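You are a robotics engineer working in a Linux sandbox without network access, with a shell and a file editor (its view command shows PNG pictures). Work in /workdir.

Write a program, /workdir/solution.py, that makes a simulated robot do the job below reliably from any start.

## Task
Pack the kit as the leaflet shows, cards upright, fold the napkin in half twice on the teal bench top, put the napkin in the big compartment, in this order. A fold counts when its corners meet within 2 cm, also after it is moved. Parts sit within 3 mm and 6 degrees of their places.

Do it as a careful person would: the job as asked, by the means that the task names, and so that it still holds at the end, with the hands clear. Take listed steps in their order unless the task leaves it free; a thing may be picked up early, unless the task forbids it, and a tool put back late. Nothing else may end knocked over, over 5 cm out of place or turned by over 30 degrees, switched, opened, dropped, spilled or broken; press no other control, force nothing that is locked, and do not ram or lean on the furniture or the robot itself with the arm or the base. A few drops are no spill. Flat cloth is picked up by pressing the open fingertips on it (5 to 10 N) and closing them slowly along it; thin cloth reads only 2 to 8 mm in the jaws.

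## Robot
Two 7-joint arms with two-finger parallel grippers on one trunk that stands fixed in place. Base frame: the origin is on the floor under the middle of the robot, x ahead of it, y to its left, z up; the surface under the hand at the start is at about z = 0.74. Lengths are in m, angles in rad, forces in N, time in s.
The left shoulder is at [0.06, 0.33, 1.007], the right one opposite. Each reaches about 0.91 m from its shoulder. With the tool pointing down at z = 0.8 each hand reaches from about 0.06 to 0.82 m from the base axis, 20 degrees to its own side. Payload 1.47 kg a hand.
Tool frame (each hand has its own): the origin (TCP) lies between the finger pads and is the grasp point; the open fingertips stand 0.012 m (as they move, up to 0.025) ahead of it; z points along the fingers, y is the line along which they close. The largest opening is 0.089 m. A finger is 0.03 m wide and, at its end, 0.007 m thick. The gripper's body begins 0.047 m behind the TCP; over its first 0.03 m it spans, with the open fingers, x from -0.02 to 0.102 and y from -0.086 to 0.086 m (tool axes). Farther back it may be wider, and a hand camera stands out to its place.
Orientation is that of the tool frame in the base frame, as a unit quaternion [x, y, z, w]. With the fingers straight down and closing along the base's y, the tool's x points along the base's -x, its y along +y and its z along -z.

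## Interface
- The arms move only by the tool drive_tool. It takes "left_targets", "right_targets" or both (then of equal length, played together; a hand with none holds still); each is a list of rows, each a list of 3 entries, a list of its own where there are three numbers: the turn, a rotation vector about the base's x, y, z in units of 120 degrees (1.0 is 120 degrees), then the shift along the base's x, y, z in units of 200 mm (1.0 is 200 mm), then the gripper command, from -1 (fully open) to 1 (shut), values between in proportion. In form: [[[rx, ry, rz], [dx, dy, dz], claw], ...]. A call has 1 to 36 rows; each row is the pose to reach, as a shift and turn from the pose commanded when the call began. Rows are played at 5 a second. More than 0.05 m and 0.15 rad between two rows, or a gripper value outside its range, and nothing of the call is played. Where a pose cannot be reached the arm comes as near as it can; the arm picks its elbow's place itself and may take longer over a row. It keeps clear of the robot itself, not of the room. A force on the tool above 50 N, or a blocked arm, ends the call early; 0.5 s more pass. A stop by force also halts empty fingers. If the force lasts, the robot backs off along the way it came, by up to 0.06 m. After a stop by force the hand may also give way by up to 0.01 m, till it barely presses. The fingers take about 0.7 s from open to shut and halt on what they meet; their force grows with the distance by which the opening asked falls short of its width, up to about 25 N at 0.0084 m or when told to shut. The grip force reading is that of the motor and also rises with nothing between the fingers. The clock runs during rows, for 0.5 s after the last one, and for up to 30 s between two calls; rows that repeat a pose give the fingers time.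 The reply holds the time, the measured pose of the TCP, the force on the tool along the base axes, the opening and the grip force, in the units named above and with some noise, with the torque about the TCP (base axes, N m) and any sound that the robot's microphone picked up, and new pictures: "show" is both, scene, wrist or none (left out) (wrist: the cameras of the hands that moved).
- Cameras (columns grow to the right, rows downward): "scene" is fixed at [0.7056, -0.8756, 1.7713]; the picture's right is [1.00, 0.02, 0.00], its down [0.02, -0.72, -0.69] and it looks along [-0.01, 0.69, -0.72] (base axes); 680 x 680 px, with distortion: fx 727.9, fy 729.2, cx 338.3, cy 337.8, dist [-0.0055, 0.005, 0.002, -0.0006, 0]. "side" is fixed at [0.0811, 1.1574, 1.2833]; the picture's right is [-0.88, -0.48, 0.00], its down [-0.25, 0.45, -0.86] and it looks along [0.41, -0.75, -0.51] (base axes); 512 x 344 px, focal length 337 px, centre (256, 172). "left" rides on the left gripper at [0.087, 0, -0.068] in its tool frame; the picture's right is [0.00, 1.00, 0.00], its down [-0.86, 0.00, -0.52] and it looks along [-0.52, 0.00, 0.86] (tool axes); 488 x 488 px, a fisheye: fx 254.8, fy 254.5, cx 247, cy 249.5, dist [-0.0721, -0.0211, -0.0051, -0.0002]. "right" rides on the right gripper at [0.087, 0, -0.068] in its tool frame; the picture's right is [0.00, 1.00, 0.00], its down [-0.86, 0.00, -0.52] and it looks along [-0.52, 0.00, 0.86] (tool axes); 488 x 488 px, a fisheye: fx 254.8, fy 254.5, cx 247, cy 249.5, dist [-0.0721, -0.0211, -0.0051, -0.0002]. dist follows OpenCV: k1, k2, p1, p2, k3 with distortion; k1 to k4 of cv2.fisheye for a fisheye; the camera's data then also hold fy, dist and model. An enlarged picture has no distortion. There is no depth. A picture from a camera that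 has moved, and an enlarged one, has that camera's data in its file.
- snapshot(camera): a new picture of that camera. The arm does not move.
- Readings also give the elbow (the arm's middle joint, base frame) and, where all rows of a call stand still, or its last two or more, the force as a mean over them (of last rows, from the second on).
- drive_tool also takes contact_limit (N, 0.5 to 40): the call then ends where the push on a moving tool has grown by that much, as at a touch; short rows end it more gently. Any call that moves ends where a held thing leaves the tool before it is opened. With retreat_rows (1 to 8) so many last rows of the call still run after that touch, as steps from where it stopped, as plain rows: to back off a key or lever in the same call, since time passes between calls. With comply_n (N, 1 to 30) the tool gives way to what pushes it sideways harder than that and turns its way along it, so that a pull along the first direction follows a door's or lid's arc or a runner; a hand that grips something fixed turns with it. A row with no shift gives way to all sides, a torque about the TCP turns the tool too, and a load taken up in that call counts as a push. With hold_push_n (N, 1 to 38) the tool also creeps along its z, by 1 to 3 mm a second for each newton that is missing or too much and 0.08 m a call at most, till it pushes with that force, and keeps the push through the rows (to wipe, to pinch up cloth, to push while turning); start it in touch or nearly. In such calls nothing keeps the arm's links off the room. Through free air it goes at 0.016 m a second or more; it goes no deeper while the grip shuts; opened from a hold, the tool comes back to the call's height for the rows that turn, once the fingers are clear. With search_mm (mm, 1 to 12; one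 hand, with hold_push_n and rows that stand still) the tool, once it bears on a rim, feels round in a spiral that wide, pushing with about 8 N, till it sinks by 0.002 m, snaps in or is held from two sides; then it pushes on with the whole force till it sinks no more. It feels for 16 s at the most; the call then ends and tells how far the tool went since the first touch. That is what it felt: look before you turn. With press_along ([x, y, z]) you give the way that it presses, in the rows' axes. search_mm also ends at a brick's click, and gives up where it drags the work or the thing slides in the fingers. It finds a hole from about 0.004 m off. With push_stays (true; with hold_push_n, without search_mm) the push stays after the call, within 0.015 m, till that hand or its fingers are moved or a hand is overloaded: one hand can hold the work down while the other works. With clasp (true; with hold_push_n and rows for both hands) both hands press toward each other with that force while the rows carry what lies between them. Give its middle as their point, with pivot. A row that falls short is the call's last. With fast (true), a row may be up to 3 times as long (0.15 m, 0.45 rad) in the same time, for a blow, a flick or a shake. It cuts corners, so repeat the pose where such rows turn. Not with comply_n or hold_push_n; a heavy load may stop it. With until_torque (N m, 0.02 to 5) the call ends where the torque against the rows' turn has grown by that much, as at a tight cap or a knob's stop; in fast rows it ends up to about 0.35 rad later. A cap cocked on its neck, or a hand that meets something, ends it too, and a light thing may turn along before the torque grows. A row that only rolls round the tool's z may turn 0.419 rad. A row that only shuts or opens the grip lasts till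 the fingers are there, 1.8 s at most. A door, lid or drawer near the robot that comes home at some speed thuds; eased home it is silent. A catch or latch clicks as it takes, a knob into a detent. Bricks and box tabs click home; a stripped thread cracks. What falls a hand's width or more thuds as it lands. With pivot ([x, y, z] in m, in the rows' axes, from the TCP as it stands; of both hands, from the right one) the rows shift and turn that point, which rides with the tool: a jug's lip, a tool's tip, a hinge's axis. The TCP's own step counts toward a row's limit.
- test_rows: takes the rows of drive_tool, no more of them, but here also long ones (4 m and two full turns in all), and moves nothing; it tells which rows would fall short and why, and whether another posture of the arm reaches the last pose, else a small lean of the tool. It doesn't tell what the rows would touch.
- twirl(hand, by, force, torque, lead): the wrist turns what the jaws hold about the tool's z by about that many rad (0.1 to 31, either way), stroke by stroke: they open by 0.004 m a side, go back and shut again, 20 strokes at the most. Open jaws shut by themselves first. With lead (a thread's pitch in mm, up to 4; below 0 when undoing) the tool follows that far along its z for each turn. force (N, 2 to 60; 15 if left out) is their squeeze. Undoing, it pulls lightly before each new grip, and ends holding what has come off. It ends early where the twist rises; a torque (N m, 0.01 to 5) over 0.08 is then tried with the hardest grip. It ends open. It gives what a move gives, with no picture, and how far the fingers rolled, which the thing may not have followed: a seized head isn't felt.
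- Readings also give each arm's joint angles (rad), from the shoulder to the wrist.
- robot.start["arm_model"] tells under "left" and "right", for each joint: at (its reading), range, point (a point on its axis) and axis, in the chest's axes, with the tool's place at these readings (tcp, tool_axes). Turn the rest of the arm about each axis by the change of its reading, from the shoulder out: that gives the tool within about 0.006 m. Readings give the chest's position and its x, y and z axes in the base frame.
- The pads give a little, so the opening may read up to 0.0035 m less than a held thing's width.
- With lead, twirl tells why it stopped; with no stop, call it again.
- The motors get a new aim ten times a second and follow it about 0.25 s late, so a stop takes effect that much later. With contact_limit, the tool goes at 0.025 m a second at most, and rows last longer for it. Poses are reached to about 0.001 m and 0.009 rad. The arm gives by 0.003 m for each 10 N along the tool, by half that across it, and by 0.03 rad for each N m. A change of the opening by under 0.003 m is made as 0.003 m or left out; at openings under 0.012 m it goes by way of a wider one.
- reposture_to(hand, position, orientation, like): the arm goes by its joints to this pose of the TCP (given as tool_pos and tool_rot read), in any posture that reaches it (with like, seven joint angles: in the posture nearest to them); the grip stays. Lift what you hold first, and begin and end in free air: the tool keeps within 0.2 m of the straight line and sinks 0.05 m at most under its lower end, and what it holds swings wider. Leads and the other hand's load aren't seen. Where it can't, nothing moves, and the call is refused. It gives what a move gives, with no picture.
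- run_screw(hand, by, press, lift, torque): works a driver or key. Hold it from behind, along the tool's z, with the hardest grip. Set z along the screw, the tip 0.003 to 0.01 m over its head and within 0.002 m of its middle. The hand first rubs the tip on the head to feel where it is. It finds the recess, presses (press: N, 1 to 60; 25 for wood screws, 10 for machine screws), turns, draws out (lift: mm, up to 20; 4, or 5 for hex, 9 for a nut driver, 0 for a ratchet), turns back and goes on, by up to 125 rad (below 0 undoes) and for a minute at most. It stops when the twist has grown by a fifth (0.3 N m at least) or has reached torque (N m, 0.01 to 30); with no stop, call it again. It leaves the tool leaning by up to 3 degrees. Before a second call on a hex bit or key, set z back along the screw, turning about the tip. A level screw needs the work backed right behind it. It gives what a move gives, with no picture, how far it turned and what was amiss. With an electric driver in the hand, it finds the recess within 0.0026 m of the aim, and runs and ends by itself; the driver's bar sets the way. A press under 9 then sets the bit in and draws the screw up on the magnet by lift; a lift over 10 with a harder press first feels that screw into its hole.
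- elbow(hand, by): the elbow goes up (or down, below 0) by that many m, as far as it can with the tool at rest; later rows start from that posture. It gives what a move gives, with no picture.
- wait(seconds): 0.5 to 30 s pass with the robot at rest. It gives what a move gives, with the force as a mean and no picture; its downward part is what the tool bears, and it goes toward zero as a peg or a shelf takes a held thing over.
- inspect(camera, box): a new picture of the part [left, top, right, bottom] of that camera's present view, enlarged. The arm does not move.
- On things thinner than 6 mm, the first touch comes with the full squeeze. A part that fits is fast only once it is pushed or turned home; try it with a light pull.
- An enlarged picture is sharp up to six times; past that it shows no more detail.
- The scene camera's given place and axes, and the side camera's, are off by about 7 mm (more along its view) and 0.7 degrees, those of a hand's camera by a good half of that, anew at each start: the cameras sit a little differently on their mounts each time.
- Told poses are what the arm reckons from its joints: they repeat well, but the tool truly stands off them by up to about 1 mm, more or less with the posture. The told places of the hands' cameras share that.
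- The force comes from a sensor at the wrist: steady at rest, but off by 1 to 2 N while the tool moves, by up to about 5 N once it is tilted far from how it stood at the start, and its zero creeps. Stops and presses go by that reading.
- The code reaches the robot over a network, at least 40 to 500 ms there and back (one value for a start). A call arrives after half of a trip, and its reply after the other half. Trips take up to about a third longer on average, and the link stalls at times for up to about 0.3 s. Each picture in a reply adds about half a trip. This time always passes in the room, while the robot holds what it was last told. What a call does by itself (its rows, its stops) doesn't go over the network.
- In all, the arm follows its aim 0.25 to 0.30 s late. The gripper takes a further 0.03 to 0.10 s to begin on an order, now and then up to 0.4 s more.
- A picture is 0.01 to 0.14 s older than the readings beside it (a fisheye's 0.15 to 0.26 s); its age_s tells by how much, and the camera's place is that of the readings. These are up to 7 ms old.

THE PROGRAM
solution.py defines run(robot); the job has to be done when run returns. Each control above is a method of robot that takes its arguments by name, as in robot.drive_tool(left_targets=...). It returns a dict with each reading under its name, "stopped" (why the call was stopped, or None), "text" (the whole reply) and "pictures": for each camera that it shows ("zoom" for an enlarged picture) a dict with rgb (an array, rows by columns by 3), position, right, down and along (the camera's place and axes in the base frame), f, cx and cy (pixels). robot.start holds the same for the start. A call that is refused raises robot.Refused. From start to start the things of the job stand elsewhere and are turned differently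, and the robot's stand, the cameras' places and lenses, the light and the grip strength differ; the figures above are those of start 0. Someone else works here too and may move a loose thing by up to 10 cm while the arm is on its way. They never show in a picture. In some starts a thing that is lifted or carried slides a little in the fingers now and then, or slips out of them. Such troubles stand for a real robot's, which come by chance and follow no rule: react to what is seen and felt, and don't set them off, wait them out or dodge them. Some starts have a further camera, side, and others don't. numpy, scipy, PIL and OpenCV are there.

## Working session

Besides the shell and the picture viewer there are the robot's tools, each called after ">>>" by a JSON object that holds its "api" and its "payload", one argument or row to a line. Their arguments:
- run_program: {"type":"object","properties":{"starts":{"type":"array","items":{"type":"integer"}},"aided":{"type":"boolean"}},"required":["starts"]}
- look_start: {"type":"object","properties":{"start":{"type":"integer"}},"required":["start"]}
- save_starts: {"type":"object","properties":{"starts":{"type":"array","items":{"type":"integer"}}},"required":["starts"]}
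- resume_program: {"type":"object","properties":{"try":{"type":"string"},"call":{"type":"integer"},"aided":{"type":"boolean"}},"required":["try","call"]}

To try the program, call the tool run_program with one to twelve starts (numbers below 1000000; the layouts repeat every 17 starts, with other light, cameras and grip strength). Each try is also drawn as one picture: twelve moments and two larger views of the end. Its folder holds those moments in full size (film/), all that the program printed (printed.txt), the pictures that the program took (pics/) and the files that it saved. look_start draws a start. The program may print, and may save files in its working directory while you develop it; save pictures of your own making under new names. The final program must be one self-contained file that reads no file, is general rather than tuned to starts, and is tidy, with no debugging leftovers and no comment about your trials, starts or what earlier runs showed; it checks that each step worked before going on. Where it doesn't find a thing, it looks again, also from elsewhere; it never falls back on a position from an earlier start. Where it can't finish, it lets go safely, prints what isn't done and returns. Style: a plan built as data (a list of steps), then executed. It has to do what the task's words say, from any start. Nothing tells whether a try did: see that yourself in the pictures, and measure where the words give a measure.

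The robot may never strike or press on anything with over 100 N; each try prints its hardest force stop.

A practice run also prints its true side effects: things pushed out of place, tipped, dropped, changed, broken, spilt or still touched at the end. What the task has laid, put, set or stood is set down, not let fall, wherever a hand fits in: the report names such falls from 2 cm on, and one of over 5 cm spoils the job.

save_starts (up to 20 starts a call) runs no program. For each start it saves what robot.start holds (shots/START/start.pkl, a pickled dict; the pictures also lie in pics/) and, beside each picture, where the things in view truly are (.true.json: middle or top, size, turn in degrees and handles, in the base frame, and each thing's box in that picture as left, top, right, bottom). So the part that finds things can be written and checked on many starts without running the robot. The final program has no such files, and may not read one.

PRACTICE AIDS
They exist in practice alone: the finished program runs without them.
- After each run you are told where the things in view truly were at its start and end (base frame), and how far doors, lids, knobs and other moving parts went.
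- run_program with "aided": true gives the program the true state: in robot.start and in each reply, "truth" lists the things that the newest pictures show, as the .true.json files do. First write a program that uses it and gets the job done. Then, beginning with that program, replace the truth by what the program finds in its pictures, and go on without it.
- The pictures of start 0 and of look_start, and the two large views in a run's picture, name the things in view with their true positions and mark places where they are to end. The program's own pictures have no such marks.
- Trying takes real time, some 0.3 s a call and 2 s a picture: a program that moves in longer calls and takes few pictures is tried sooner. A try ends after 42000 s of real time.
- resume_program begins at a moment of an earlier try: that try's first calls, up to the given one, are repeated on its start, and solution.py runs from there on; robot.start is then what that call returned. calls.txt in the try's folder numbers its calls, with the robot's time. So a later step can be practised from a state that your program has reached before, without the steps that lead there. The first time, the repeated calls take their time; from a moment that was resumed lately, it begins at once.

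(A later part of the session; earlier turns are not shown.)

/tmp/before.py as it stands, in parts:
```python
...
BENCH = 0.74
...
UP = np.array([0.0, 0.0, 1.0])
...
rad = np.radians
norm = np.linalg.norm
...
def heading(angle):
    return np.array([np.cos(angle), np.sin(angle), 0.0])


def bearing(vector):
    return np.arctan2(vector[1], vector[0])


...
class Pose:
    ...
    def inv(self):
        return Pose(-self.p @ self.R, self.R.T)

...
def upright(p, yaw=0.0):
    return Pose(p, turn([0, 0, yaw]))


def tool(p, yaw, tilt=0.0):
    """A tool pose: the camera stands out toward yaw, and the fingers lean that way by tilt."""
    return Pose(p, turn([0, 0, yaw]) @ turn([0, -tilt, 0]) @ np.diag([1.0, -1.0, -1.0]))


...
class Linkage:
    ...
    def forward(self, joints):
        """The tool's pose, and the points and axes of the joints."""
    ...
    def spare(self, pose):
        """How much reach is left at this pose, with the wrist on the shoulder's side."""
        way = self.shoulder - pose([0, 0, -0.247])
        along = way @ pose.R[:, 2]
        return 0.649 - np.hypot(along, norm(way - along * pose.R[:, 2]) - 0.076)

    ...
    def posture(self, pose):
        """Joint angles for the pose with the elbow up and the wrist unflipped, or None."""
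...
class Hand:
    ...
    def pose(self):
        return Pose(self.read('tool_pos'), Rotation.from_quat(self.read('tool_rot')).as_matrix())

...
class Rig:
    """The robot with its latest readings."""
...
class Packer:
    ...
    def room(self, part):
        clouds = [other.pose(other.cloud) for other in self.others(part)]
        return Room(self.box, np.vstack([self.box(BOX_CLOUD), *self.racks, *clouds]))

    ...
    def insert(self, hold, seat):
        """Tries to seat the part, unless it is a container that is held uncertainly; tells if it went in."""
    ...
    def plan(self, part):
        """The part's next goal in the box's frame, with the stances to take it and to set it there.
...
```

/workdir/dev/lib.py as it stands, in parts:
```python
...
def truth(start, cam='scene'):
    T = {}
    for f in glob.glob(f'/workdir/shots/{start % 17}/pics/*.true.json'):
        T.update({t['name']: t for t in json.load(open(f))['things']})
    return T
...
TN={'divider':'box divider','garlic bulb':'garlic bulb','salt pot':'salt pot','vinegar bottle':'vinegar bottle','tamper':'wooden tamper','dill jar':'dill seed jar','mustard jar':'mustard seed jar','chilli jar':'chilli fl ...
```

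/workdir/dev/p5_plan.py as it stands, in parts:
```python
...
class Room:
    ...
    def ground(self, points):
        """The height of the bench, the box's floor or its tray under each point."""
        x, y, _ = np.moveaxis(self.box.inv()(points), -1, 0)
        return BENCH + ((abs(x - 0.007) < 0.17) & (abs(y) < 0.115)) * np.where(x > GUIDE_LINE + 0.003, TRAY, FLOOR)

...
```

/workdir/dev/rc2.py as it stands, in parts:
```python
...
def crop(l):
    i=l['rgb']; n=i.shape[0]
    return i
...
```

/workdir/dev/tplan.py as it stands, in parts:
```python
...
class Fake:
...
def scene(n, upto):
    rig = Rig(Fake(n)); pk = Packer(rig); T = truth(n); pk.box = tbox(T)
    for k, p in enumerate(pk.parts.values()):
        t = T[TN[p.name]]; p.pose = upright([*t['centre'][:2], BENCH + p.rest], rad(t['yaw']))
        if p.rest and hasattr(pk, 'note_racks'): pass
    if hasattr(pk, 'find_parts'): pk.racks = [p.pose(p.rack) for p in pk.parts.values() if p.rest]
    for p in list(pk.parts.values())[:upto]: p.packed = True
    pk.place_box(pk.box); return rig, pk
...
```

```bash
cd /workdir && for s in 123 126 127; do cat runs/099_start$s/printed.txt; tail -3 runs/099_start$s/calls.txt | cut -c1-200; ls runs/099_start$s/film; done; cat dev/lib.py; cat dev/p2_edges.py | sed -n 100,192p; ls shots
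```

```text
Looking again: the chilli jar slipped out of the fingers.
Stopped: no hand can take the chilli jar to its seat. Not done: pack the chilli jar; pack the peppercorn jar; pack the gift card; pack the price ticket; find the napkin; fold the napkin once; fold the napkin again; tighten the second fold; find the box again; put the napkin in the big compartment; smooth it there; tighten its fold there; see that it lies folded in the compartment.
351 602.7 s drive_tool
352 604.2 s drive_tool
353 605.2 s drive_tool
00_0s.png
01_28s.png
02_51s.png
03_86s.png
04_108s.png
05_148s.png
06_189s.png
07_239s.png
08_298s.png
09_412s.png
10_511s.png
11_605s.png
Looking again: the vinegar bottle slipped out of the fingers.
Looking again: the gift card slipped out of the fingers.
Stopped: not found: gift card. Not done: pack the gift card; pack the price ticket; find the napkin; fold the napkin once; fold the napkin again; tighten the second fold; find the box again; put the napkin in the big compartment; smooth it there; tighten its fold there; see that it lies folded in the compartment.
472 683.5 s drive_tool
473 685.1 s drive_tool
474 685.9 s drive_tool
00_0s.png
01_26s.png
02_64s.png
03_87s.png
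04_123s.png
05_156s.png
06_219s.png
07_274s.png
08_358s.png
09_443s.png
10_607s.png
11_686s.png
Stopped: no hand can take the salt pot to its seat. Not done: pack the salt pot; pack the vinegar bottle; pack the tamper; pack the dill jar; pack the mustard jar; pack the chilli jar; pack the peppercorn jar; pack the gift card; pack the price ticket; find the napkin; fold the napkin once; fold the napkin again; tighten the second fold; find the box again; put the napkin in the big compartment; smooth it there; tighten its fold there; see that it lies folded in the compartment.
188 303.5 s drive_tool
189 304.8 s drive_tool
190 305.8 s drive_tool
00_0s.png
01_19s.png
02_37s.png
03_53s.png
04_73s.png
05_91s.png
06_130s.png
07_156s.png
08_184s.png
09_219s.png
10_256s.png
11_306s.png
import sys, glob, pickle, time, json
sys.path.insert(0, '/workdir/dev')
from show import *
for _f in sorted(glob.glob('/workdir/dev/p[0-9]_*.py')): exec(compile(open(_f).read(), _f, 'exec'))
np.set_printoptions(precision=2, suppress=True, linewidth=170)
def mkview(l, fix=None):
    R = l['told'][1]
    v = View(dict(rgb=l['rgb'], position=l['told'][0], right=R[:, 0], down=R[:, 1], along=R[:, 2], f=l['f'][0], fy=l['f'][1], cx=l['c'][0] + .5, cy=l['c'][1] + .5, model=l['model'], dist=l['k']), None, Pose(*l['tcp']), l['width'])
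    v.eye = v.told.nudged(l['fix'] if fix is None else fix); v.l = l
    return v
def truth(start, cam='scene'):
    T = {}
    for f in glob.glob(f'/workdir/shots/{start % 17}/pics/*.true.json'):
        T.update({t['name']: t for t in json.load(open(f))['things']})
    return T
def tbox(T): return upright([*T['gift box']['centre'][:2], BENCH], rad(T['gift box']['yaw'] + 90))
def draw(view, rows, eye, mask=None, reach=0.001, k=2):
    im = cv2.resize(view.rgb, None, fx=k, fy=k, interpolation=cv2.INTER_CUBIC)
    mask = np.zeros(view.rgb.shape[:2], np.uint8) if mask is None else mask
    m = cv2.resize(mask, None, fx=k, fy=k); im[(m > 0) & (cv2.erode(m, np.ones((3, 3))) == 0)] = (0, 255, 255)
    P, px, n, w, sc = trace(view, rows, eye, mask, reach)
    for p in view.project(P, eye): cv2.circle(im, tuple(np.round((p + .5) * k - .5).astype(int)), 2, (0, 255, 0), -1)
    for p in px[w > 0.2]: cv2.circle(im, tuple(np.round((p + .5) * k - .5).astype(int)), 1, (255, 0, 0), -1)
    return im
TN={'divider':'box divider','garlic bulb':'garlic bulb','salt pot':'salt pot','vinegar bottle':'vinegar bottle','tamper':'wooden tamper','dill jar':'dill seed jar','mustard jar':'mustard seed jar','chilli jar':'chilli flake jar','peppercorn jar':'peppercorn jar','gift card':'gift card','price ticket':'kit price ticket'}
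    spread = np.array(spread, float)
    x = np.zeros(len(spread)) if start is None else np.array(start, float)
    for reach in reaches:
        marks = [trace(view, outline(eye(x)), eye(x), mask, reach) for view, mask, outline, eye in terms]
        weights = np.concatenate([mark[3] for mark in marks])
        scales = np.concatenate([np.full(len(mark[3]), mark[4]) for mark in marks])
        if len(weights) < 8:
            return x, 0.0, len(weights)

        def misses(x):
            return np.concatenate([((view.project(mark[0], eye(x)) - mark[1]) * mark[2]).sum(1)
                                   for (view, _, _, eye), mark in zip(terms, marks)])

        miss = misses(x)
        J = np.stack([(misses(x + 1e-5 * e) - miss) / 1e-5 for e in np.eye(len(x))], 1)
        change = np.zeros(len(x))
        for softness in (1, 0.5, 0.25, 0.25):
            w = weights / (1 + ((miss + J @ change) / np.maximum(0.6, softness * reach * scales)) ** 2) ** 2
            change = -np.linalg.solve(J.T @ (J * w[:, None]) + np.diag(spread ** -2),
                                      J.T @ (w * miss) + x / spread ** 2)
        x = x + change
    met = (weights > 0.2) & (abs(miss + J @ change) < np.maximum(1.0, 0.0005 * scales))
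    return x, met.mean(), len(met)


# ---------------------------------------------------------------- colours

def tones(view):
    """Each pixel's redness, blueness and brightness in logarithms, relative to the bench top."""
    logs = np.log(cv2.GaussianBlur(view.rgb.astype(np.float32), (0, 0), 0.7) + 10)
    tone = np.dstack([logs[..., 0] - logs[..., 1], logs[..., 2] - logs[..., 1], logs.mean(2)])
    spots = tone[::4, ::4].reshape(-1, 3)
    teal = spots[(spots[:, 0] < -0.2) & (spots[:, 1] > -0.22)]
    return tone - (np.median(teal, 0) if len(teal) > 50 else np.median(spots, 0))


def likeness(tone, colour):
    """From 0 to 1, how well the tones agree with a colour given as ranges."""
    low, high = np.array(colour).T
    return np.exp(-((np.maximum(0, np.maximum(low - tone, tone - high)) / [0.07, 0.07, 0.14]) ** 2).sum(-1))


class Chart:
    """What several views show over a part of the bench, as maps at chosen heights."""

    def __init__(self, views, low, high, cell=0.003):
        self.cell = cell
        xs, ys = (np.arange(low[k], high[k], cell) for k in (0, 1))
        self.grid = np.stack([*np.meshgrid(xs, ys, indexing='ij'), np.full((len(xs), len(ys)), BENCH)], -1)
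        self.views = [(view, tones(view), gripper_mask(view)) for view in views]
        self.layers = {}

    def seen(self, height):
        """For each view, the tones of the cells at this height and which cells it shows."""
        if height not in self.layers:
            self.layers[height] = []
            for view, tone, mask in self.views:
                pixels = view.project(self.grid + height * UP)
                seen = view.inside(pixels) & (sample(mask, pixels) == 0)
                self.layers[height].append((sample(tone, pixels), seen))
        return self.layers[height]

    def layer(self, height, colour):
        """How much the views agree that each cell at this height has the colour."""
        votes = sum(likeness(tone, colour) * seen for tone, seen in self.seen(height))
        count = sum(seen for _, seen in self.seen(height))
        return ((votes / np.maximum(count, 1.15)) ** 2).astype(np.float32)

    def stencil(self, yaw, size, offset=0.0):
        """Averages over a disc (one size) or a rectangle (two) that is offset along its y, less a band round it."""
        reach = int((norm(size) / 2 + abs(offset) + 0.02) / self.cell)
        spots = np.stack(np.meshgrid(*[np.arange(-reach, reach + 1) * self.cell] * 2, indexing='ij'), -1)
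        if len(size) == 1:
            beyond = norm(spots, axis=-1) - size[0] / 2
        else:
            beyond = (abs(spots @ turn([0, 0, yaw])[:2, :2] - [0, offset]) - np.array(size) / 2).max(-1)
        inner = np.clip(0.5 - beyond / self.cell, 0, 1)
        band = (beyond > 0.003) & (beyond < 0.013)
        return (inner / inner.sum() - band / band.sum()).astype(np.float32)

    def guesses(self, patches, count, allowed=1):
        """The likeliest poses of a thing with these patches (height, colour, size, any offset), with their scores."""
        yaws = [0.0] if len(patches[0][2]) == 1 else rad(np.arange(-90, 90, 3)) * (len(patches[0]) - 2)
        maps = [self.layer(*patch[:2]) for patch in patches]
        scores = np.array([sum(cv2.filter2D(layer, -1, self.stencil(yaw, *patch[2:]), borderType=cv2.BORDER_CONSTANT)
                               for layer, patch in zip(maps, patches)) / len(maps) for yaw in yaws])
        best = scores.max(0) * allowed
        found = []
        for _ in range(count):
            cell = np.unravel_index(best.argmax(), best.shape)
            found.append((upright(self.grid[cell], yaws[scores[:, cell[0], cell[1]].argmax()]), float(best[cell])))
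            best[norm(self.grid - self.grid[cell], axis=-1) < 0.02] = -1
        return found
0
1
10
11
12
13
14
15
16
2
3
34
36
38
39
4
41
44
45
47
5
52
54
6
67
68
7
73
74
8
9
```

View /workdir/runs/099_start127/film.png

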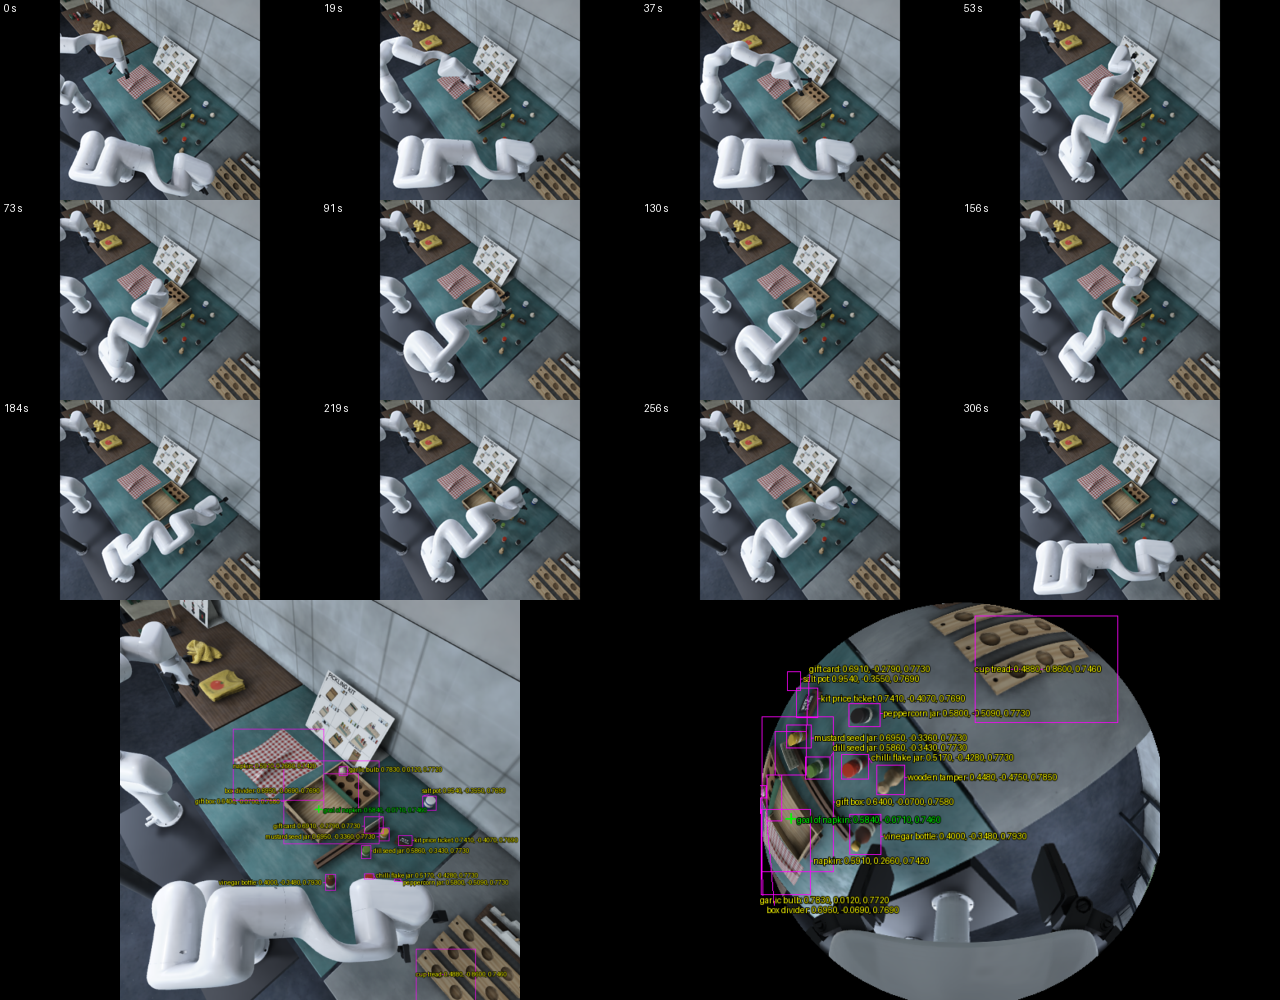

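```bash
cd /workdir && for d in runs/0[3-9]*_start*; do if grep -q -i -E "slipped|not stayed|TROUBLE pack|Stopped" $d/printed.txt 2>/dev/null; then echo "$(basename $d): $(grep -i -E 'slipped|not stayed|TROUBLE pack|Stopped' $d/printed.txt | sed -e 's/Looking again: the //; s/ slipped out of the fingers./ SLIP;/; s/Not done.*//' | tr '\n' ' ' | cut -c1-170)"; fi; done; echo; for d in runs/0[3-9]*_start*; do grep -q "pack the price ticket\|price ticket" $d/said.txt 2>/dev/null && basename $d; done | sed 's/.*start//' | sort -n | uniq | tr '\n' ' '
```

```text
038_start15: TROUBLE the dill jar slipped out of the fingers 
041_start0:     assert not stopped, stopped 
053_start21: TROUBLE pack the chilli jar the chilli jar slipped out of the fingers 
066_start36: TROUBLE pack the tamper the tamper does not go into its seat 
089_start85: TROUBLE pack the tamper the tamper slipped out of the fingers 
091_start10: divider SLIP; salt pot SLIP; 
091_start11: mustard jar SLIP; 
091_start85: vinegar bottle SLIP; 
093_start98: salt pot SLIP; 
094_start107: gift card SLIP; 
094_start112: mustard jar SLIP; mustard jar SLIP; 
096_start113: Stopped: the napkin cannot be carried: out of reach: row 6 (row 6: the arm would meet the other arm; short by 0.003 m and 0.07 rad).  
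099_start123: chilli jar SLIP; Stopped: no hand can take the chilli jar to its seat.  
099_start126: vinegar bottle SLIP; gift card SLIP; Stopped: not found: gift card.  
099_start127: Stopped: no hand can take the salt pot to its seat.  

0 1 2 3 4 5 6 7 8 9 10 11 12 13 14 15 16 17 21 34 36 38 39 41 44 81 82 83 84 85 86 87 88 94 95 96 97 98 99 100 101 105 106 107 108 109 110 111 112 
```

```bash
cd /workdir && ls runs | sed 's/_start/ /' | awk '{a[$1]=a[$1]" "$2} END{for(k in a) if (k>="088") print k, a[k]}' | sort; grep -n -A22 "gift card" runs/094_start107/said.txt | cut -c1-170 | head -60; grep -n -A16 "== pack the divider" runs/091_start10/said.txt | cut -c1-170
```

```text
088  50 73 75 76 77 78 79 80
089  81 82 83 84 85 86 87 88
090  1 28 48 5 83 9
091  10 11 15 21 36 85 9
092  102 103 104 89 90 91 92 93
093  100 101 94 95 96 97 98 99
094  105 106 107 108 109 110 111 112
095  77 78 79 80 81 82 83 84
096  113 114 115 116 117 118 119 120
097  102 113 114 120 21 80 90 95
098  35 36 37 38 39 40 41 42
099  121 122 123 124 125 126 127 128
103: 61 == pack the gift card 529
104: 61 gift card 2.61 r w3+10 sw-7 t25 r0 j97,-2,18,10 | r w3+10 sw53 t25 r0 j139,49,25,-101 -0.17
105- 63  pre None [-1.0,1.2,0.0] -1.98 0.75
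106- 63  grip -0.0003 [-0.0,0.2,0.0] 1.00
107- 63   STOP 1 stopped in row 3 (right hand): the held thing left the tool; the commanded pose is now the measured one play<play<move<travel<carry<insert
108- 71 survey [] []
109: 71 gift card 2.62 r w3+10 sw-9 t25 r-0 j97,-3,18,13 | r w3+10 sw53 t25 r0 j139,49,25,-101 -0.17
110- 73  pre None [0.0,1.5,-0.0] 0.19 0.66
111- 73  grip -0.0003 [-0.0,0.0,0.0] 1.00
112- 74  box [0.0,-1.8,0.3,0.0,0.0,-1.6] 0.98 44
113- 74   true-believed [0.5,0.6,1.0] tilt 0
114- 74   STOP 1 stopped in row 6 (right hand): the force on the tool changed by as much as was asked; the commanded pose now l play<play<move<move<sink<lower
115- 74  lower 0 [-1.0] [-0.1,-0.1]
116- 74   true-placed [-1.4,0.7,0.0] tilt 4
117- 74   STOP 2 stopped in row 7 (right hand): the force on the tool changed by as much as was asked; the commanded pose now l play<play<move<sits<advance<pack
118- 74  tap True 0.37
119- 74   true-placed [0.6,0.7,0.0] tilt 1
120- 74 == pack the price ticket 683
121- 74 price ticket 5.53 r w48+8 sw18 t15 r-0 j54,3,51,-21 | r w48+4 sw-27 t15 r0 j152,-26,15,50 -0.17
122- 75  pre None [-1.7,-1.0,-0.0] -0.13 0.86
123- 76  grip 0.00 [-1.5,-0.7,0.2] 1.00
124- 77  held [-0.0,-0.0,-0.1] [0.1,0.0,-0.1] 1.00 1.00 1.00
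125- 78  box [-0.0,0.7,-0.0,0.0,-0.0,-0.4] 0.68 50
126- 78   true-believed [1.6,-0.3,-0.8] tilt 4
127- 78   STOP 1 stopped in row 4 (right hand): the force on the tool changed by as much as was asked; the commanded pose now l play<play<move<move<sink<lower
128- 78  lower 0 [12.3,6.8,0.3] [-0.2,1.1]
129- 79  held [-2.1,-0.2,-1.9] [-0.1,-25.5,0.1] 1.00 0.69 0.84
130- 79   true-placed [0.2,0.2,0.0] tilt 2
131- 79   STOP 1 stopped in row 7 (right hand): the force on the tool changed by as much as was asked; the commanded pose now l play<play<move<sits<advance<pack
10: 18 == pack the divider 97
11- 18 divider 1.75 r w6+8 sw-11 t15 r0 j127,-4,17,16 | r w6+7 sw60 t15 r0 j89,10,43,-72 0.06
12- 20  pre None [-0.0,-0.2,0.0] -0.21 0.87
13- 20  grip 0.00 [0.0,-0.3,-0.0] 1.00
14- 20   STOP 1 stopped in row 4 (right hand): the held thing left the tool; the commanded pose is now the measured one play<play<move<travel<carry<insert
15- 28 survey [] []
16- 28 divider 1.62 r w6+8 sw-11 t15 r-0 j126,-4,17,16 | r w6+7 sw60 t15 r0 j89,10,43,-72 0.06
17- 30  pre None [-0.5,-0.4,-0.0] -0.71 0.73
18- 30  grip 0.00 [0.0,-0.5,0.0] 1.00
19- 31  box [-0.0,-0.7,-0.3,0.0,0.0,-0.2] 0.97 185
20- 31   true-believed [0.5,0.4,-0.2] tilt 0
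21- 31   STOP 1 stopped in row 9 (right hand): the force on the tool changed by as much as was asked; the commanded pose now l play<play<move<move<sink<lower
22- 31  lower 1 [-0.2] [0.0,0.3]
23- 31   true-placed [-0.1,0.5,0.0] tilt 0
24- 31   STOP 0 stopped in row 7 (right hand): the force on the tool changed by as much as was asked; the commanded pose now l play<play<move<sits<advance<pack
25- 31  tap True 1.42
26- 31   true-placed [-0.1,-0.5,0.0] tilt 0
```

```bash
cd /workdir && nproc && cat > dev/mc_move.py <<'E'
import sys; sys.path.insert(0,'/workdir/dev')
from tplan import *
import lib, multiprocessing as mp
lib.say = lambda *a: LAST.append(a); lib.describe = desc; LAST = []
cv2.setNumThreads(1)
def one(job):
    n, k, ang, dist, dyaw = job
    rig, pk = scene(n, k); part = list(pk.parts.values())[k]
    part.pose = upright(part.pose.p + dist * heading(ang), part.pose.yaw + dyaw * bool(part.rest))
    pts = pk.room(part).points; mine = part.pose(part.cloud)
    from scipy.spatial import cKDTree
    if cKDTree(pts[:, :2]).query(mine[:, :2])[0].min() < 0.012 or (pk.room(part).ground(mine) > BENCH).any(): return None
    try: pk.plan(part); return job, part.name, part.pose.p, LAST[-1][1:]
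    except Trouble: return job, part.name, part.pose.p, None
if __name__ == '__main__':
    rng = np.random.default_rng(1)
    jobs = [(n, k, rng.uniform(0, 6.28), rng.uniform(0.06, 0.1), 0) for n in range(17) for k in range(1, 9) for _ in range(int(sys.argv[1]))]
    t0 = time.time()
    with mp.Pool() as P: R = [r for r in P.map(one, jobs, 4) if r]
    print(len(R), 'cases', sum(r[3] is None for r in R), 'fail', round(time.time() - t0), 's')
    for r in R:
        if r[3] is None or r[3][0] > 25: print(r[0][0], r[1], (r[2][:2] * 1000).round(), r[3] and (round(r[3][0]), r[3][1]))
E
OMP_NUM_THREADS=1 OPENBLAS_NUM_THREADS=1 timeout 560 python3 dev/mc_move.py 2
```

```text
2
229 cases 6 fail 264 s
3 tamper [ 975. -326.] None
4 chilli jar [ 979. -143.] None
5 chilli jar [ 955. -310.] None
5 chilli jar [ 953. -319.] None
15 dill jar [ 950. -185.] None
16 chilli jar [ 948. -436.] None
```

```bash
cd /workdir && cat > dev/mc_fall.py <<'E'
import sys; sys.path.insert(0,'/workdir/dev')
from tplan import *
import lib, multiprocessing as mp
from scipy.spatial import cKDTree
lib.say = lambda *a: LAST.append(a); lib.describe = desc; LAST = []
cv2.setNumThreads(1)
def mk(seed):
    rng = np.random.default_rng(seed); n, k = rng.integers(17), rng.integers(2, 9)
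    rig, pk = scene(n, k); part = list(pk.parts.values())[k]; a, b = part.pose.p, pk.box(part.seat.p); room = pk.room(part); tree = cKDTree(room.points[:, :2])
    while True:
        p = a + rng.uniform(0, 1) * (b - a) + rng.normal(0, 0.045, 3); p[2] = room.ground(p)
        part.pose = upright(p, rng.uniform(0, 6.28)) @ part.fallen; mine = part.pose(part.cloud); g = room.ground(mine)
        if tree.query(mine[:, :2])[0].min() > 0.003 and np.ptp(g) == 0 and g[0] < BENCH + 0.01: return n, pk, part, p, tree.query(mine[:, :2])[0].min()
def one(seed):
    n, pk, part, p, gap = mk(seed); t0 = time.time()
    try: pk.plan(part); r = LAST[-1][1:]
    except Trouble: r = None
    return seed, n, part.name, p, pk.box.inv()(p), bearing(part.pose.R[:, 2]), gap, r, time.time() - t0
if __name__ == '__main__':
    seeds = range(int(sys.argv[1])) if len(sys.argv) == 2 else list(map(int, sys.argv[1:]))
    with mp.Pool() as P: R = P.map(one, seeds, 1)
    print(len(R), 'cases', sum(r[7] is None for r in R), 'fail', round(np.mean([r[8] for r in R])), 's')
    for r in R:
        if r[7] is None or r[7][0] > 30 or len(sys.argv) > 2: print(r[0], r[1], r[2], (r[3][:2] * 1000).round(), (r[4][:2] * 1000).round(), round(np.degrees(r[5])), 'gap', round(r[6] * 1000), r[7] and (round(r[7][0]), r[7][1]))
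E
OMP_NUM_THREADS=1 OPENBLAS_NUM_THREADS=1 timeout 570 python3 dev/mc_fall.py 80
```

```text
(no output)
```

```bash
cd /workdir && OMP_NUM_THREADS=1 OPENBLAS_NUM_THREADS=1 timeout 570 python3 dev/mc_fall.py 30; uptime
```

```text
30 cases 1 fail 20 s
19 10 tamper [ 665. -301.] [  93. -270.] -47 gap 12 None
 20:15:12 up 14:44,  0 users,  load average: 1.63, 1.91, 1.45
```

```bash
cd /workdir && cat > dev/t123.py <<'E'
from mc_fall import *
def f(yaw):
    rig, pk = scene(4, 7); part = list(pk.parts.values())[7]
    part.pose = upright([0.877, -0.161, BENCH], rad(yaw)) @ part.fallen
    try: pk.plan(part); r = LAST[-1][1:]
    except Trouble: r = None
    return round(np.degrees(bearing(part.pose.R[:, 2]))), r
with mp.Pool() as P:
    for r in P.map(f, range(0, 360, 30), 1): print(r)
E
cd dev && OMP_NUM_THREADS=1 OPENBLAS_NUM_THREADS=1 timeout 570 python3 t123.py; python3 -c "
from PIL import Image
im=Image.open('/workdir/runs/099_start123/film.png'); print(im.size); im.crop((120,600,520,1000)).resize((1000,1000),Image.LANCZOS).save('/tmp/m1.png')"; ls /workdir/runs/099_start123/pics | tail -20
```

```text
(90, None)
(120, None)
(150, None)
(180, None)
(-150, None)
(-120, None)
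(-90, None)
(-60, None)
(-30, None)
(0, None)
(30, None)
(60, None)
(1280, 1000)
336_zoom.json
336_zoom.png
340_zoom.json
340_zoom.png
351_right.json
351_right.png
357_right.json
357_right.png
363_right.json
363_right.png
370_right.json
370_right.png
376_right.json
376_right.png
382_right.json
382_right.png
388_right.json
388_right.png
395_right.json
395_right.png
```

```bash
cd /workdir && python3 -c "
from PIL import Image
a=Image.open('/tmp/m1.png').resize((700,700)); b=Image.open('runs/099_start123/pics/382_right.png').resize((700,700)); m=Image.new('RGB',(1400,700)); m.paste(a,(0,0)); m.paste(b,(700,0)); m.save('/tmp/m2.png')
import sys; sys.path.insert(0,'dev')
from lib import *
T=truth(4); print(T['chilli flake jar']['centre'], list(T))"
```

```text
[0.916, -0.206, 0.773] ['gift box', 'dill seed jar', 'mustard seed jar', 'chilli flake jar', 'peppercorn jar', 'garlic bulb', 'salt pot', 'vinegar bottle', 'wooden tamper', 'box divider', 'gift card', 'kit price ticket', 'napkin', 'teal bench top', 'big compartment', 'divider rack']
```

View /tmp/m2.png

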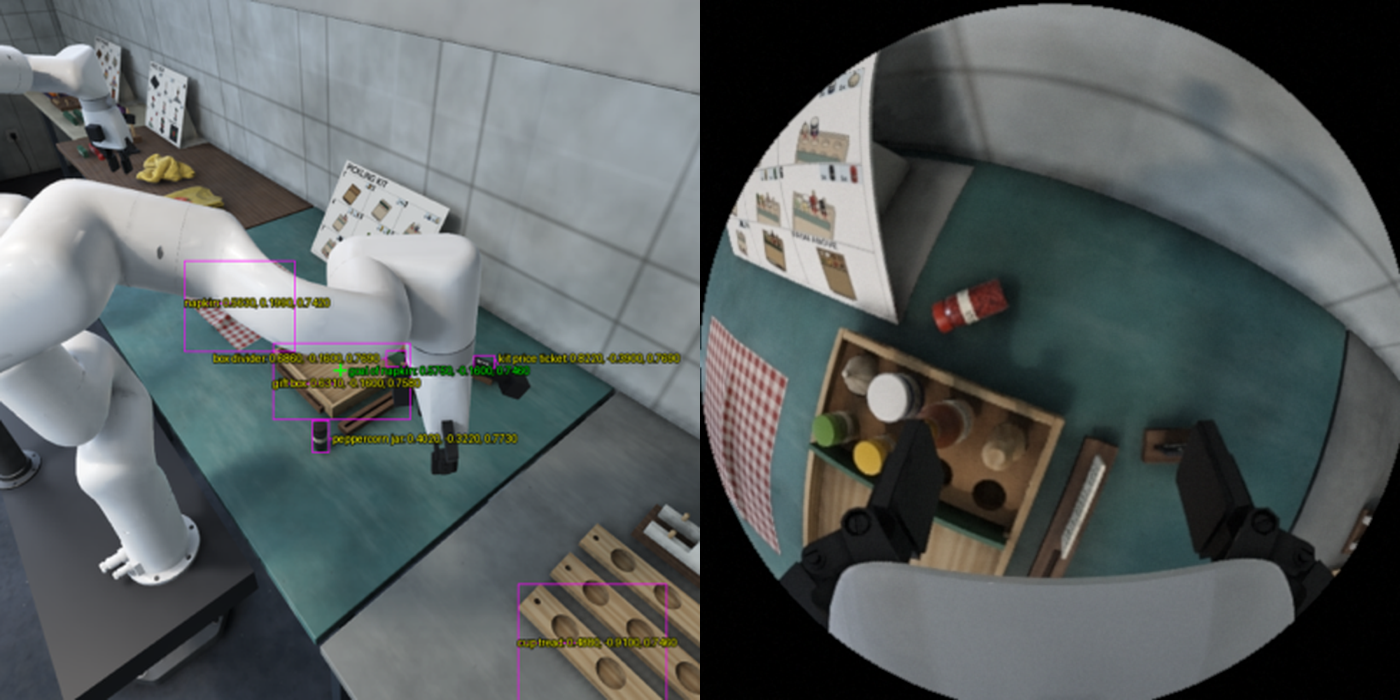

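```bash
cd /workdir && cat > dev/t127.py <<'E'
from tplan import *
from scipy.optimize import minimize
rig, pk = scene(8, 2); arm = rig.right.arm
print(arm.points.round(4).tolist(), np.degrees(arm.limits).round().tolist())
for j4 in range(-3, 45, 4):
    p = arm.forward(np.array([0, .2, 0, rad(j4), 0, 0, 0]))[1]; print(j4, [round(norm(p[k] - p[0]), 4) for k in (4, 5, 6)], end='; ')
print()
for s in (34, 36, 38, 39, 41, 44, 45, 4, 5): print(s, Rig(Fake(s)).right.arm.shoulder.round(4).tolist(), end=' ')
print()
for tilt in (50, 55, 60, 65):
    R = tool(0 * UP, 0, rad(tilt)); pose = R + (np.array([0.954 + 0.005, -0.355, BENCH + 0.05]) - R([0.015, 0, 0.022]))
    j = arm.posture(pose); print(tilt, arm.spare(pose), None if j is None else np.degrees(j))
xs = [(round(norm(np.array(t['centre']) - arm.shoulder), 3), n, k) for n in range(17) for k, t in truth(n).items() if k in TN.values()]
print(sorted(xs)[::-1][:22])
E
cd dev && python3 t127.py
```

```text
[[0.0602, -0.3301, 1.007], [0.0602, -0.3301, 1.007], [0.0272, -0.5, 1.2434], [0.0687, -0.4769, 1.2658], [0.3473, -0.2754, 1.3369], [0.3473, -0.2754, 1.3369], [0.4045, -0.2253, 1.2399]] [[-175.0, 175.0], [-116.0, 118.0], [-175.0, 175.0], [-3.0, 181.0], [-175.0, 175.0], [-95.0, 178.0], [-175.0, 175.0]]
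-3 [np.float64(0.6324), np.float64(0.6324), np.float64(0.7343)]; 1 [np.float64(0.637), np.float64(0.637), np.float64(0.741)]; 5 [np.float64(0.6409), np.float64(0.6409), np.float64(0.7467)]; 9 [np.float64(0.644), np.float64(0.644), np.float64(0.7517)]; 13 [np.float64(0.6464), np.float64(0.6464), np.float64(0.7557)]; 17 [np.float64(0.6479), np.float64(0.6479), np.float64(0.7589)]; 21 [np.float64(0.6487), np.float64(0.6487), np.float64(0.7612)]; 25 [np.float64(0.6487), np.float64(0.6487), np.float64(0.7626)]; 29 [np.float64(0.6479), np.float64(0.6479), np.float64(0.7631)]; 33 [np.float64(0.6463), np.float64(0.6463), np.float64(0.7628)]; 37 [np.float64(0.6439), np.float64(0.6439), np.float64(0.7615)]; 41 [np.float64(0.6408), np.float64(0.6408), np.float64(0.7594)]; 
34 [0.0601, -0.3299, 1.0071] 36 [0.06, -0.3301, 1.007] 38 [0.0601, -0.3299, 1.0072] 39 [0.06, -0.3301, 1.0069] 41 [0.0601, -0.33, 1.0071] 44 [0.0601, -0.3301, 1.0068] 45 [0.06, -0.3302, 1.0069] 4 [0.0601, -0.33, 1.007] 5 [0.0599, -0.33, 1.0069] 
50 0.004272935520157062 [-2.44 83.25  2.24 35.42  1.09 11.4  -4.15]
55 0.007544454156568348 [-2.84 83.    3.38 39.93  0.92  2.16 -5.05]
60 0.0077266702792425646 [-3.33 85.12  5.   40.15  0.13 -5.12 -5.88]
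65 0.004835417892335325 [ -3.79  89.47   6.97  36.27  -2.08 -10.49  -5.84]
[(np.float64(0.91), 10, 'salt pot'), (np.float64(0.897), 0, 'kit price ticket'), (np.float64(0.896), 15, 'dill seed jar'), (np.float64(0.896), 4, 'chilli flake jar'), (np.float64(0.886), 12, 'mustard seed jar'), (np.float64(0.873), 3, 'wooden tamper'), (np.float64(0.866), 2, 'vinegar bottle'), (np.float64(0.855), 5, 'chilli flake jar'), (np.float64(0.845), 8, 'salt pot'), (np.float64(0.842), 14, 'kit price ticket'), (np.float64(0.839), 11, 'chilli flake jar'), (np.float64(0.836), 9, 'kit price ticket'), (np.float64(0.836), 6, 'chilli flake jar'), (np.float64(0.835), 11, 'kit price ticket'), (np.float64(0.834), 13, 'mustard seed jar'), (np.float64(0.832), 10, 'mustard seed jar'), (np.float64(0.83), 8, 'garlic bulb'), (np.float64(0.829), 16, 'chilli flake jar'), (np.float64(0.826), 0, 'dill seed jar'), (np.float64(0.825), 13, 'dill seed jar'), (np.float64(0.821), 12, 'kit price ticket'), (np.float64(0.817), 6, 'kit price ticket')]
```

```bash
cd /workdir && ls -t dev/*.py | head -50 | tr '\n' ' '; echo; diff <(cat dev/p[0-9]_*.py dev/dbg.py dev/pk.py dev/full.py) runs/090_start1/solution.py | tail -50 | cut -c1-220; cat dev/dbg.py dev/fast.py; cat f.sh b.sh
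```

```text
dev/t127.py dev/t123.py dev/mc_fall.py dev/mc_move.py dev/p5_plan.py dev/p4_parts.py dev/p3_kit.py dev/p9_job.py dev/p8_fold.py dev/p7_napkin.py dev/p6_pack.py dev/p2_edges.py dev/p1_hand.py dev/p0_base.py dev/pk2.py dev/pj.py dev/pi.py dev/ph.py dev/pg.py dev/pf.py dev/pe.py dev/pd.py dev/pc.py dev/pb.py dev/pa.py dev/leaf.py dev/pack_only.py dev/reg.py dev/sq.py dev/full.py dev/old_fold9.py dev/pk.py dev/tplan.py dev/ed.py dev/drop.py dev/a88.py dev/old_fold8.py dev/x.py dev/ex1.py dev/old_ex2.py dev/res.py dev/a85.py dev/lint.py dev/strip.py dev/nap_only.py dev/old_fold7.py dev/rc4.py dev/old_fold6.py dev/e10.py dev/nx.py 
<     r = rig.note(rig.robot.snapshot(camera='scene')); LOG.append(dict(rgb=r['pictures']['scene']['rgb'], tag='scene'))
< SKIP = ()
2007c1784
<     rig = Rig(robot); packer = Packer(rig); folder = Folder(rig, packer); failed = False
---
>     rig = Rig(robot); pk = Packer(rig)
2009,2017c1786,1808
<         for name, action, arguments in make_plan(rig, packer, folder):
<             if name.startswith(SKIP) or failed and name.startswith('pack'): continue
<             say('==', name, round(rig.reading['clock']))
<             try: carry_out(action, arguments)
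<             except (Trouble, robot.Refused) as e:
<                 print('TROUBLE', name, e); say('TROUBLE', e); aftermath(rig); rig.withdraw(); failed = True
<                 if not name.startswith('pack'): break
<             if name.startswith('calibrate'): say('fix', str([(h.fix * 1000).round(3).tolist() for h in rig.hands]), str(packer.box.p.round(4).tolist()), str(round(packer.box.yaw, 4)))
<         pass
---
>         rig.wake(); pk.calibrate('right'); pk.survey()
>         rng = np.random.default_rng(int(pk.box.p[0] * 1e4)); rounds = [p for p in pk.parts.values() if not p.rest]
>         inbay = rng.choice(8, 2, replace=False)
>         for k, part in enumerate(rounds):
>             goal = pk.box @ Pose(BAY + [0, 0.05 if k == inbay[0] else -0.05, 0])
>             pair = choose([rig.right], part, goal, pk.room(part))
>             if not pair: continue
>             take, put = pair; grip = take.pose.inv() @ take.tool; part.pose = take.pose
>             pk.approach(part, take); hold = pk.take(part, take, part.pose @ grip)
>             if not hold: continue
>             h = take.hand
>             try:
>                 if k in inbay: pk.carry(hold, put.pose)
>                 hold.move(hold.place.at_height(BENCH + 0.035))
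>                 tilt = np.arccos(-h.pose.R[2, 2]); a = rad(40) if tilt < rad(20) or h.arm.spare(h.pose) < 0.12 else -rad(40)
>                 h.move(Pose(h.pose.p, turn(a * h.pose.R[:, 1]) @ h.pose.R), hold=1)
>             except Slipped: say('SLIP', part.name)
>             h.grip(hold.width + 0.02); rig.note(robot.wait(seconds=1)); h.move(h.arm.eased(h.pose + 0.1 * UP))
>             part.pose = None
>         h = rig.right; h.grip(OPEN); TAG[0] = 'fallen'
>         for x, y, yaw, tilt in SURVEYS[0] + SURVEYS[1] + ((pk.box.p[0] - 0.05, 0, 20, 15),):
>             h.go(h.arm.eased(overhead([x, pk.box.p[1] + y, BENCH], rad(yaw), 0.33, rad(tilt))), hold=3); h.look()
>         LOG[-1]['box'] = (pk.box.p, pk.box.R)
2019,2027d1809
< 
< SHOTS = ('tipped', 'pinched', 'ironed', 'landed')
< CAMS = {}
< def zoom(rig, point, half=0.16, cam='scene', tag='z'):
<     d = rig.robot.snapshot(camera=cam)['pictures'][cam] if cam not in CAMS else CAMS[cam]; CAMS[cam] = d
<     v = View(d); px = v.project(np.array(point)); h = half * v.f[0] / norm(np.array(point) - v.eye.p)
<     b = np.clip([px - h, px + h], 0, np.array(d['rgb'].shape[1::-1])).ravel().astype(int).tolist()
<     try: r = rig.robot.inspect(camera=cam, box=b); LOG.append(dict(rgb=r['pictures']['zoom']['rgb'], tag=tag))
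<     except rig.robot.Refused: pass


# ---- dev only
import pickle
LOG = []
TAG = ['']
_look = Hand.look
def look(self, *a, **k):
    v = _look(self, *a, **k)
    import sys
    LOG.append(dict(rgb=v.rgb, tag=TAG[0] or sys._getframe(1).f_code.co_name, hand=self.name, told=(v.told.p, v.told.R), tcp=(v.tcp.p, v.tcp.R), f=v.f, c=v.c, model=v.model, k=v.k,
                    width=v.width, fix=self.fix.copy(), truth=self.rig.reading.get('truth'), joints=self.read('joint angles'), meas=(self.pose.p, self.pose.R), clock=self.rig.reading.get('clock')))
    return v
Hand.look = look
def dump():
    for k in range(0, len(LOG), 35): pickle.dump(LOG[k:k + 35], open(f'log{k // 35:02d}.pkl', 'wb'))
def things(r): return {t['name']: t for t in (r['truth']['things'] if isinstance(r['truth'], dict) else r['truth'])}
np.set_printoptions(precision=4, suppress=True, linewidth=160)
SHOTS = ()
#!/bin/bash
# final build
cd /workdir; python3 dev/strip.py; python3 -m py_compile solution.py; python3 dev/lint.py solution.py all
#!/bin/bash
# dev build: parts + debug hooks + experiment files
cd /workdir; cat dev/p[0-9]_*.py dev/dbg.py "$@" > solution.py; python3 -m py_compile solution.py
python3 dev/lint.py solution.py
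```

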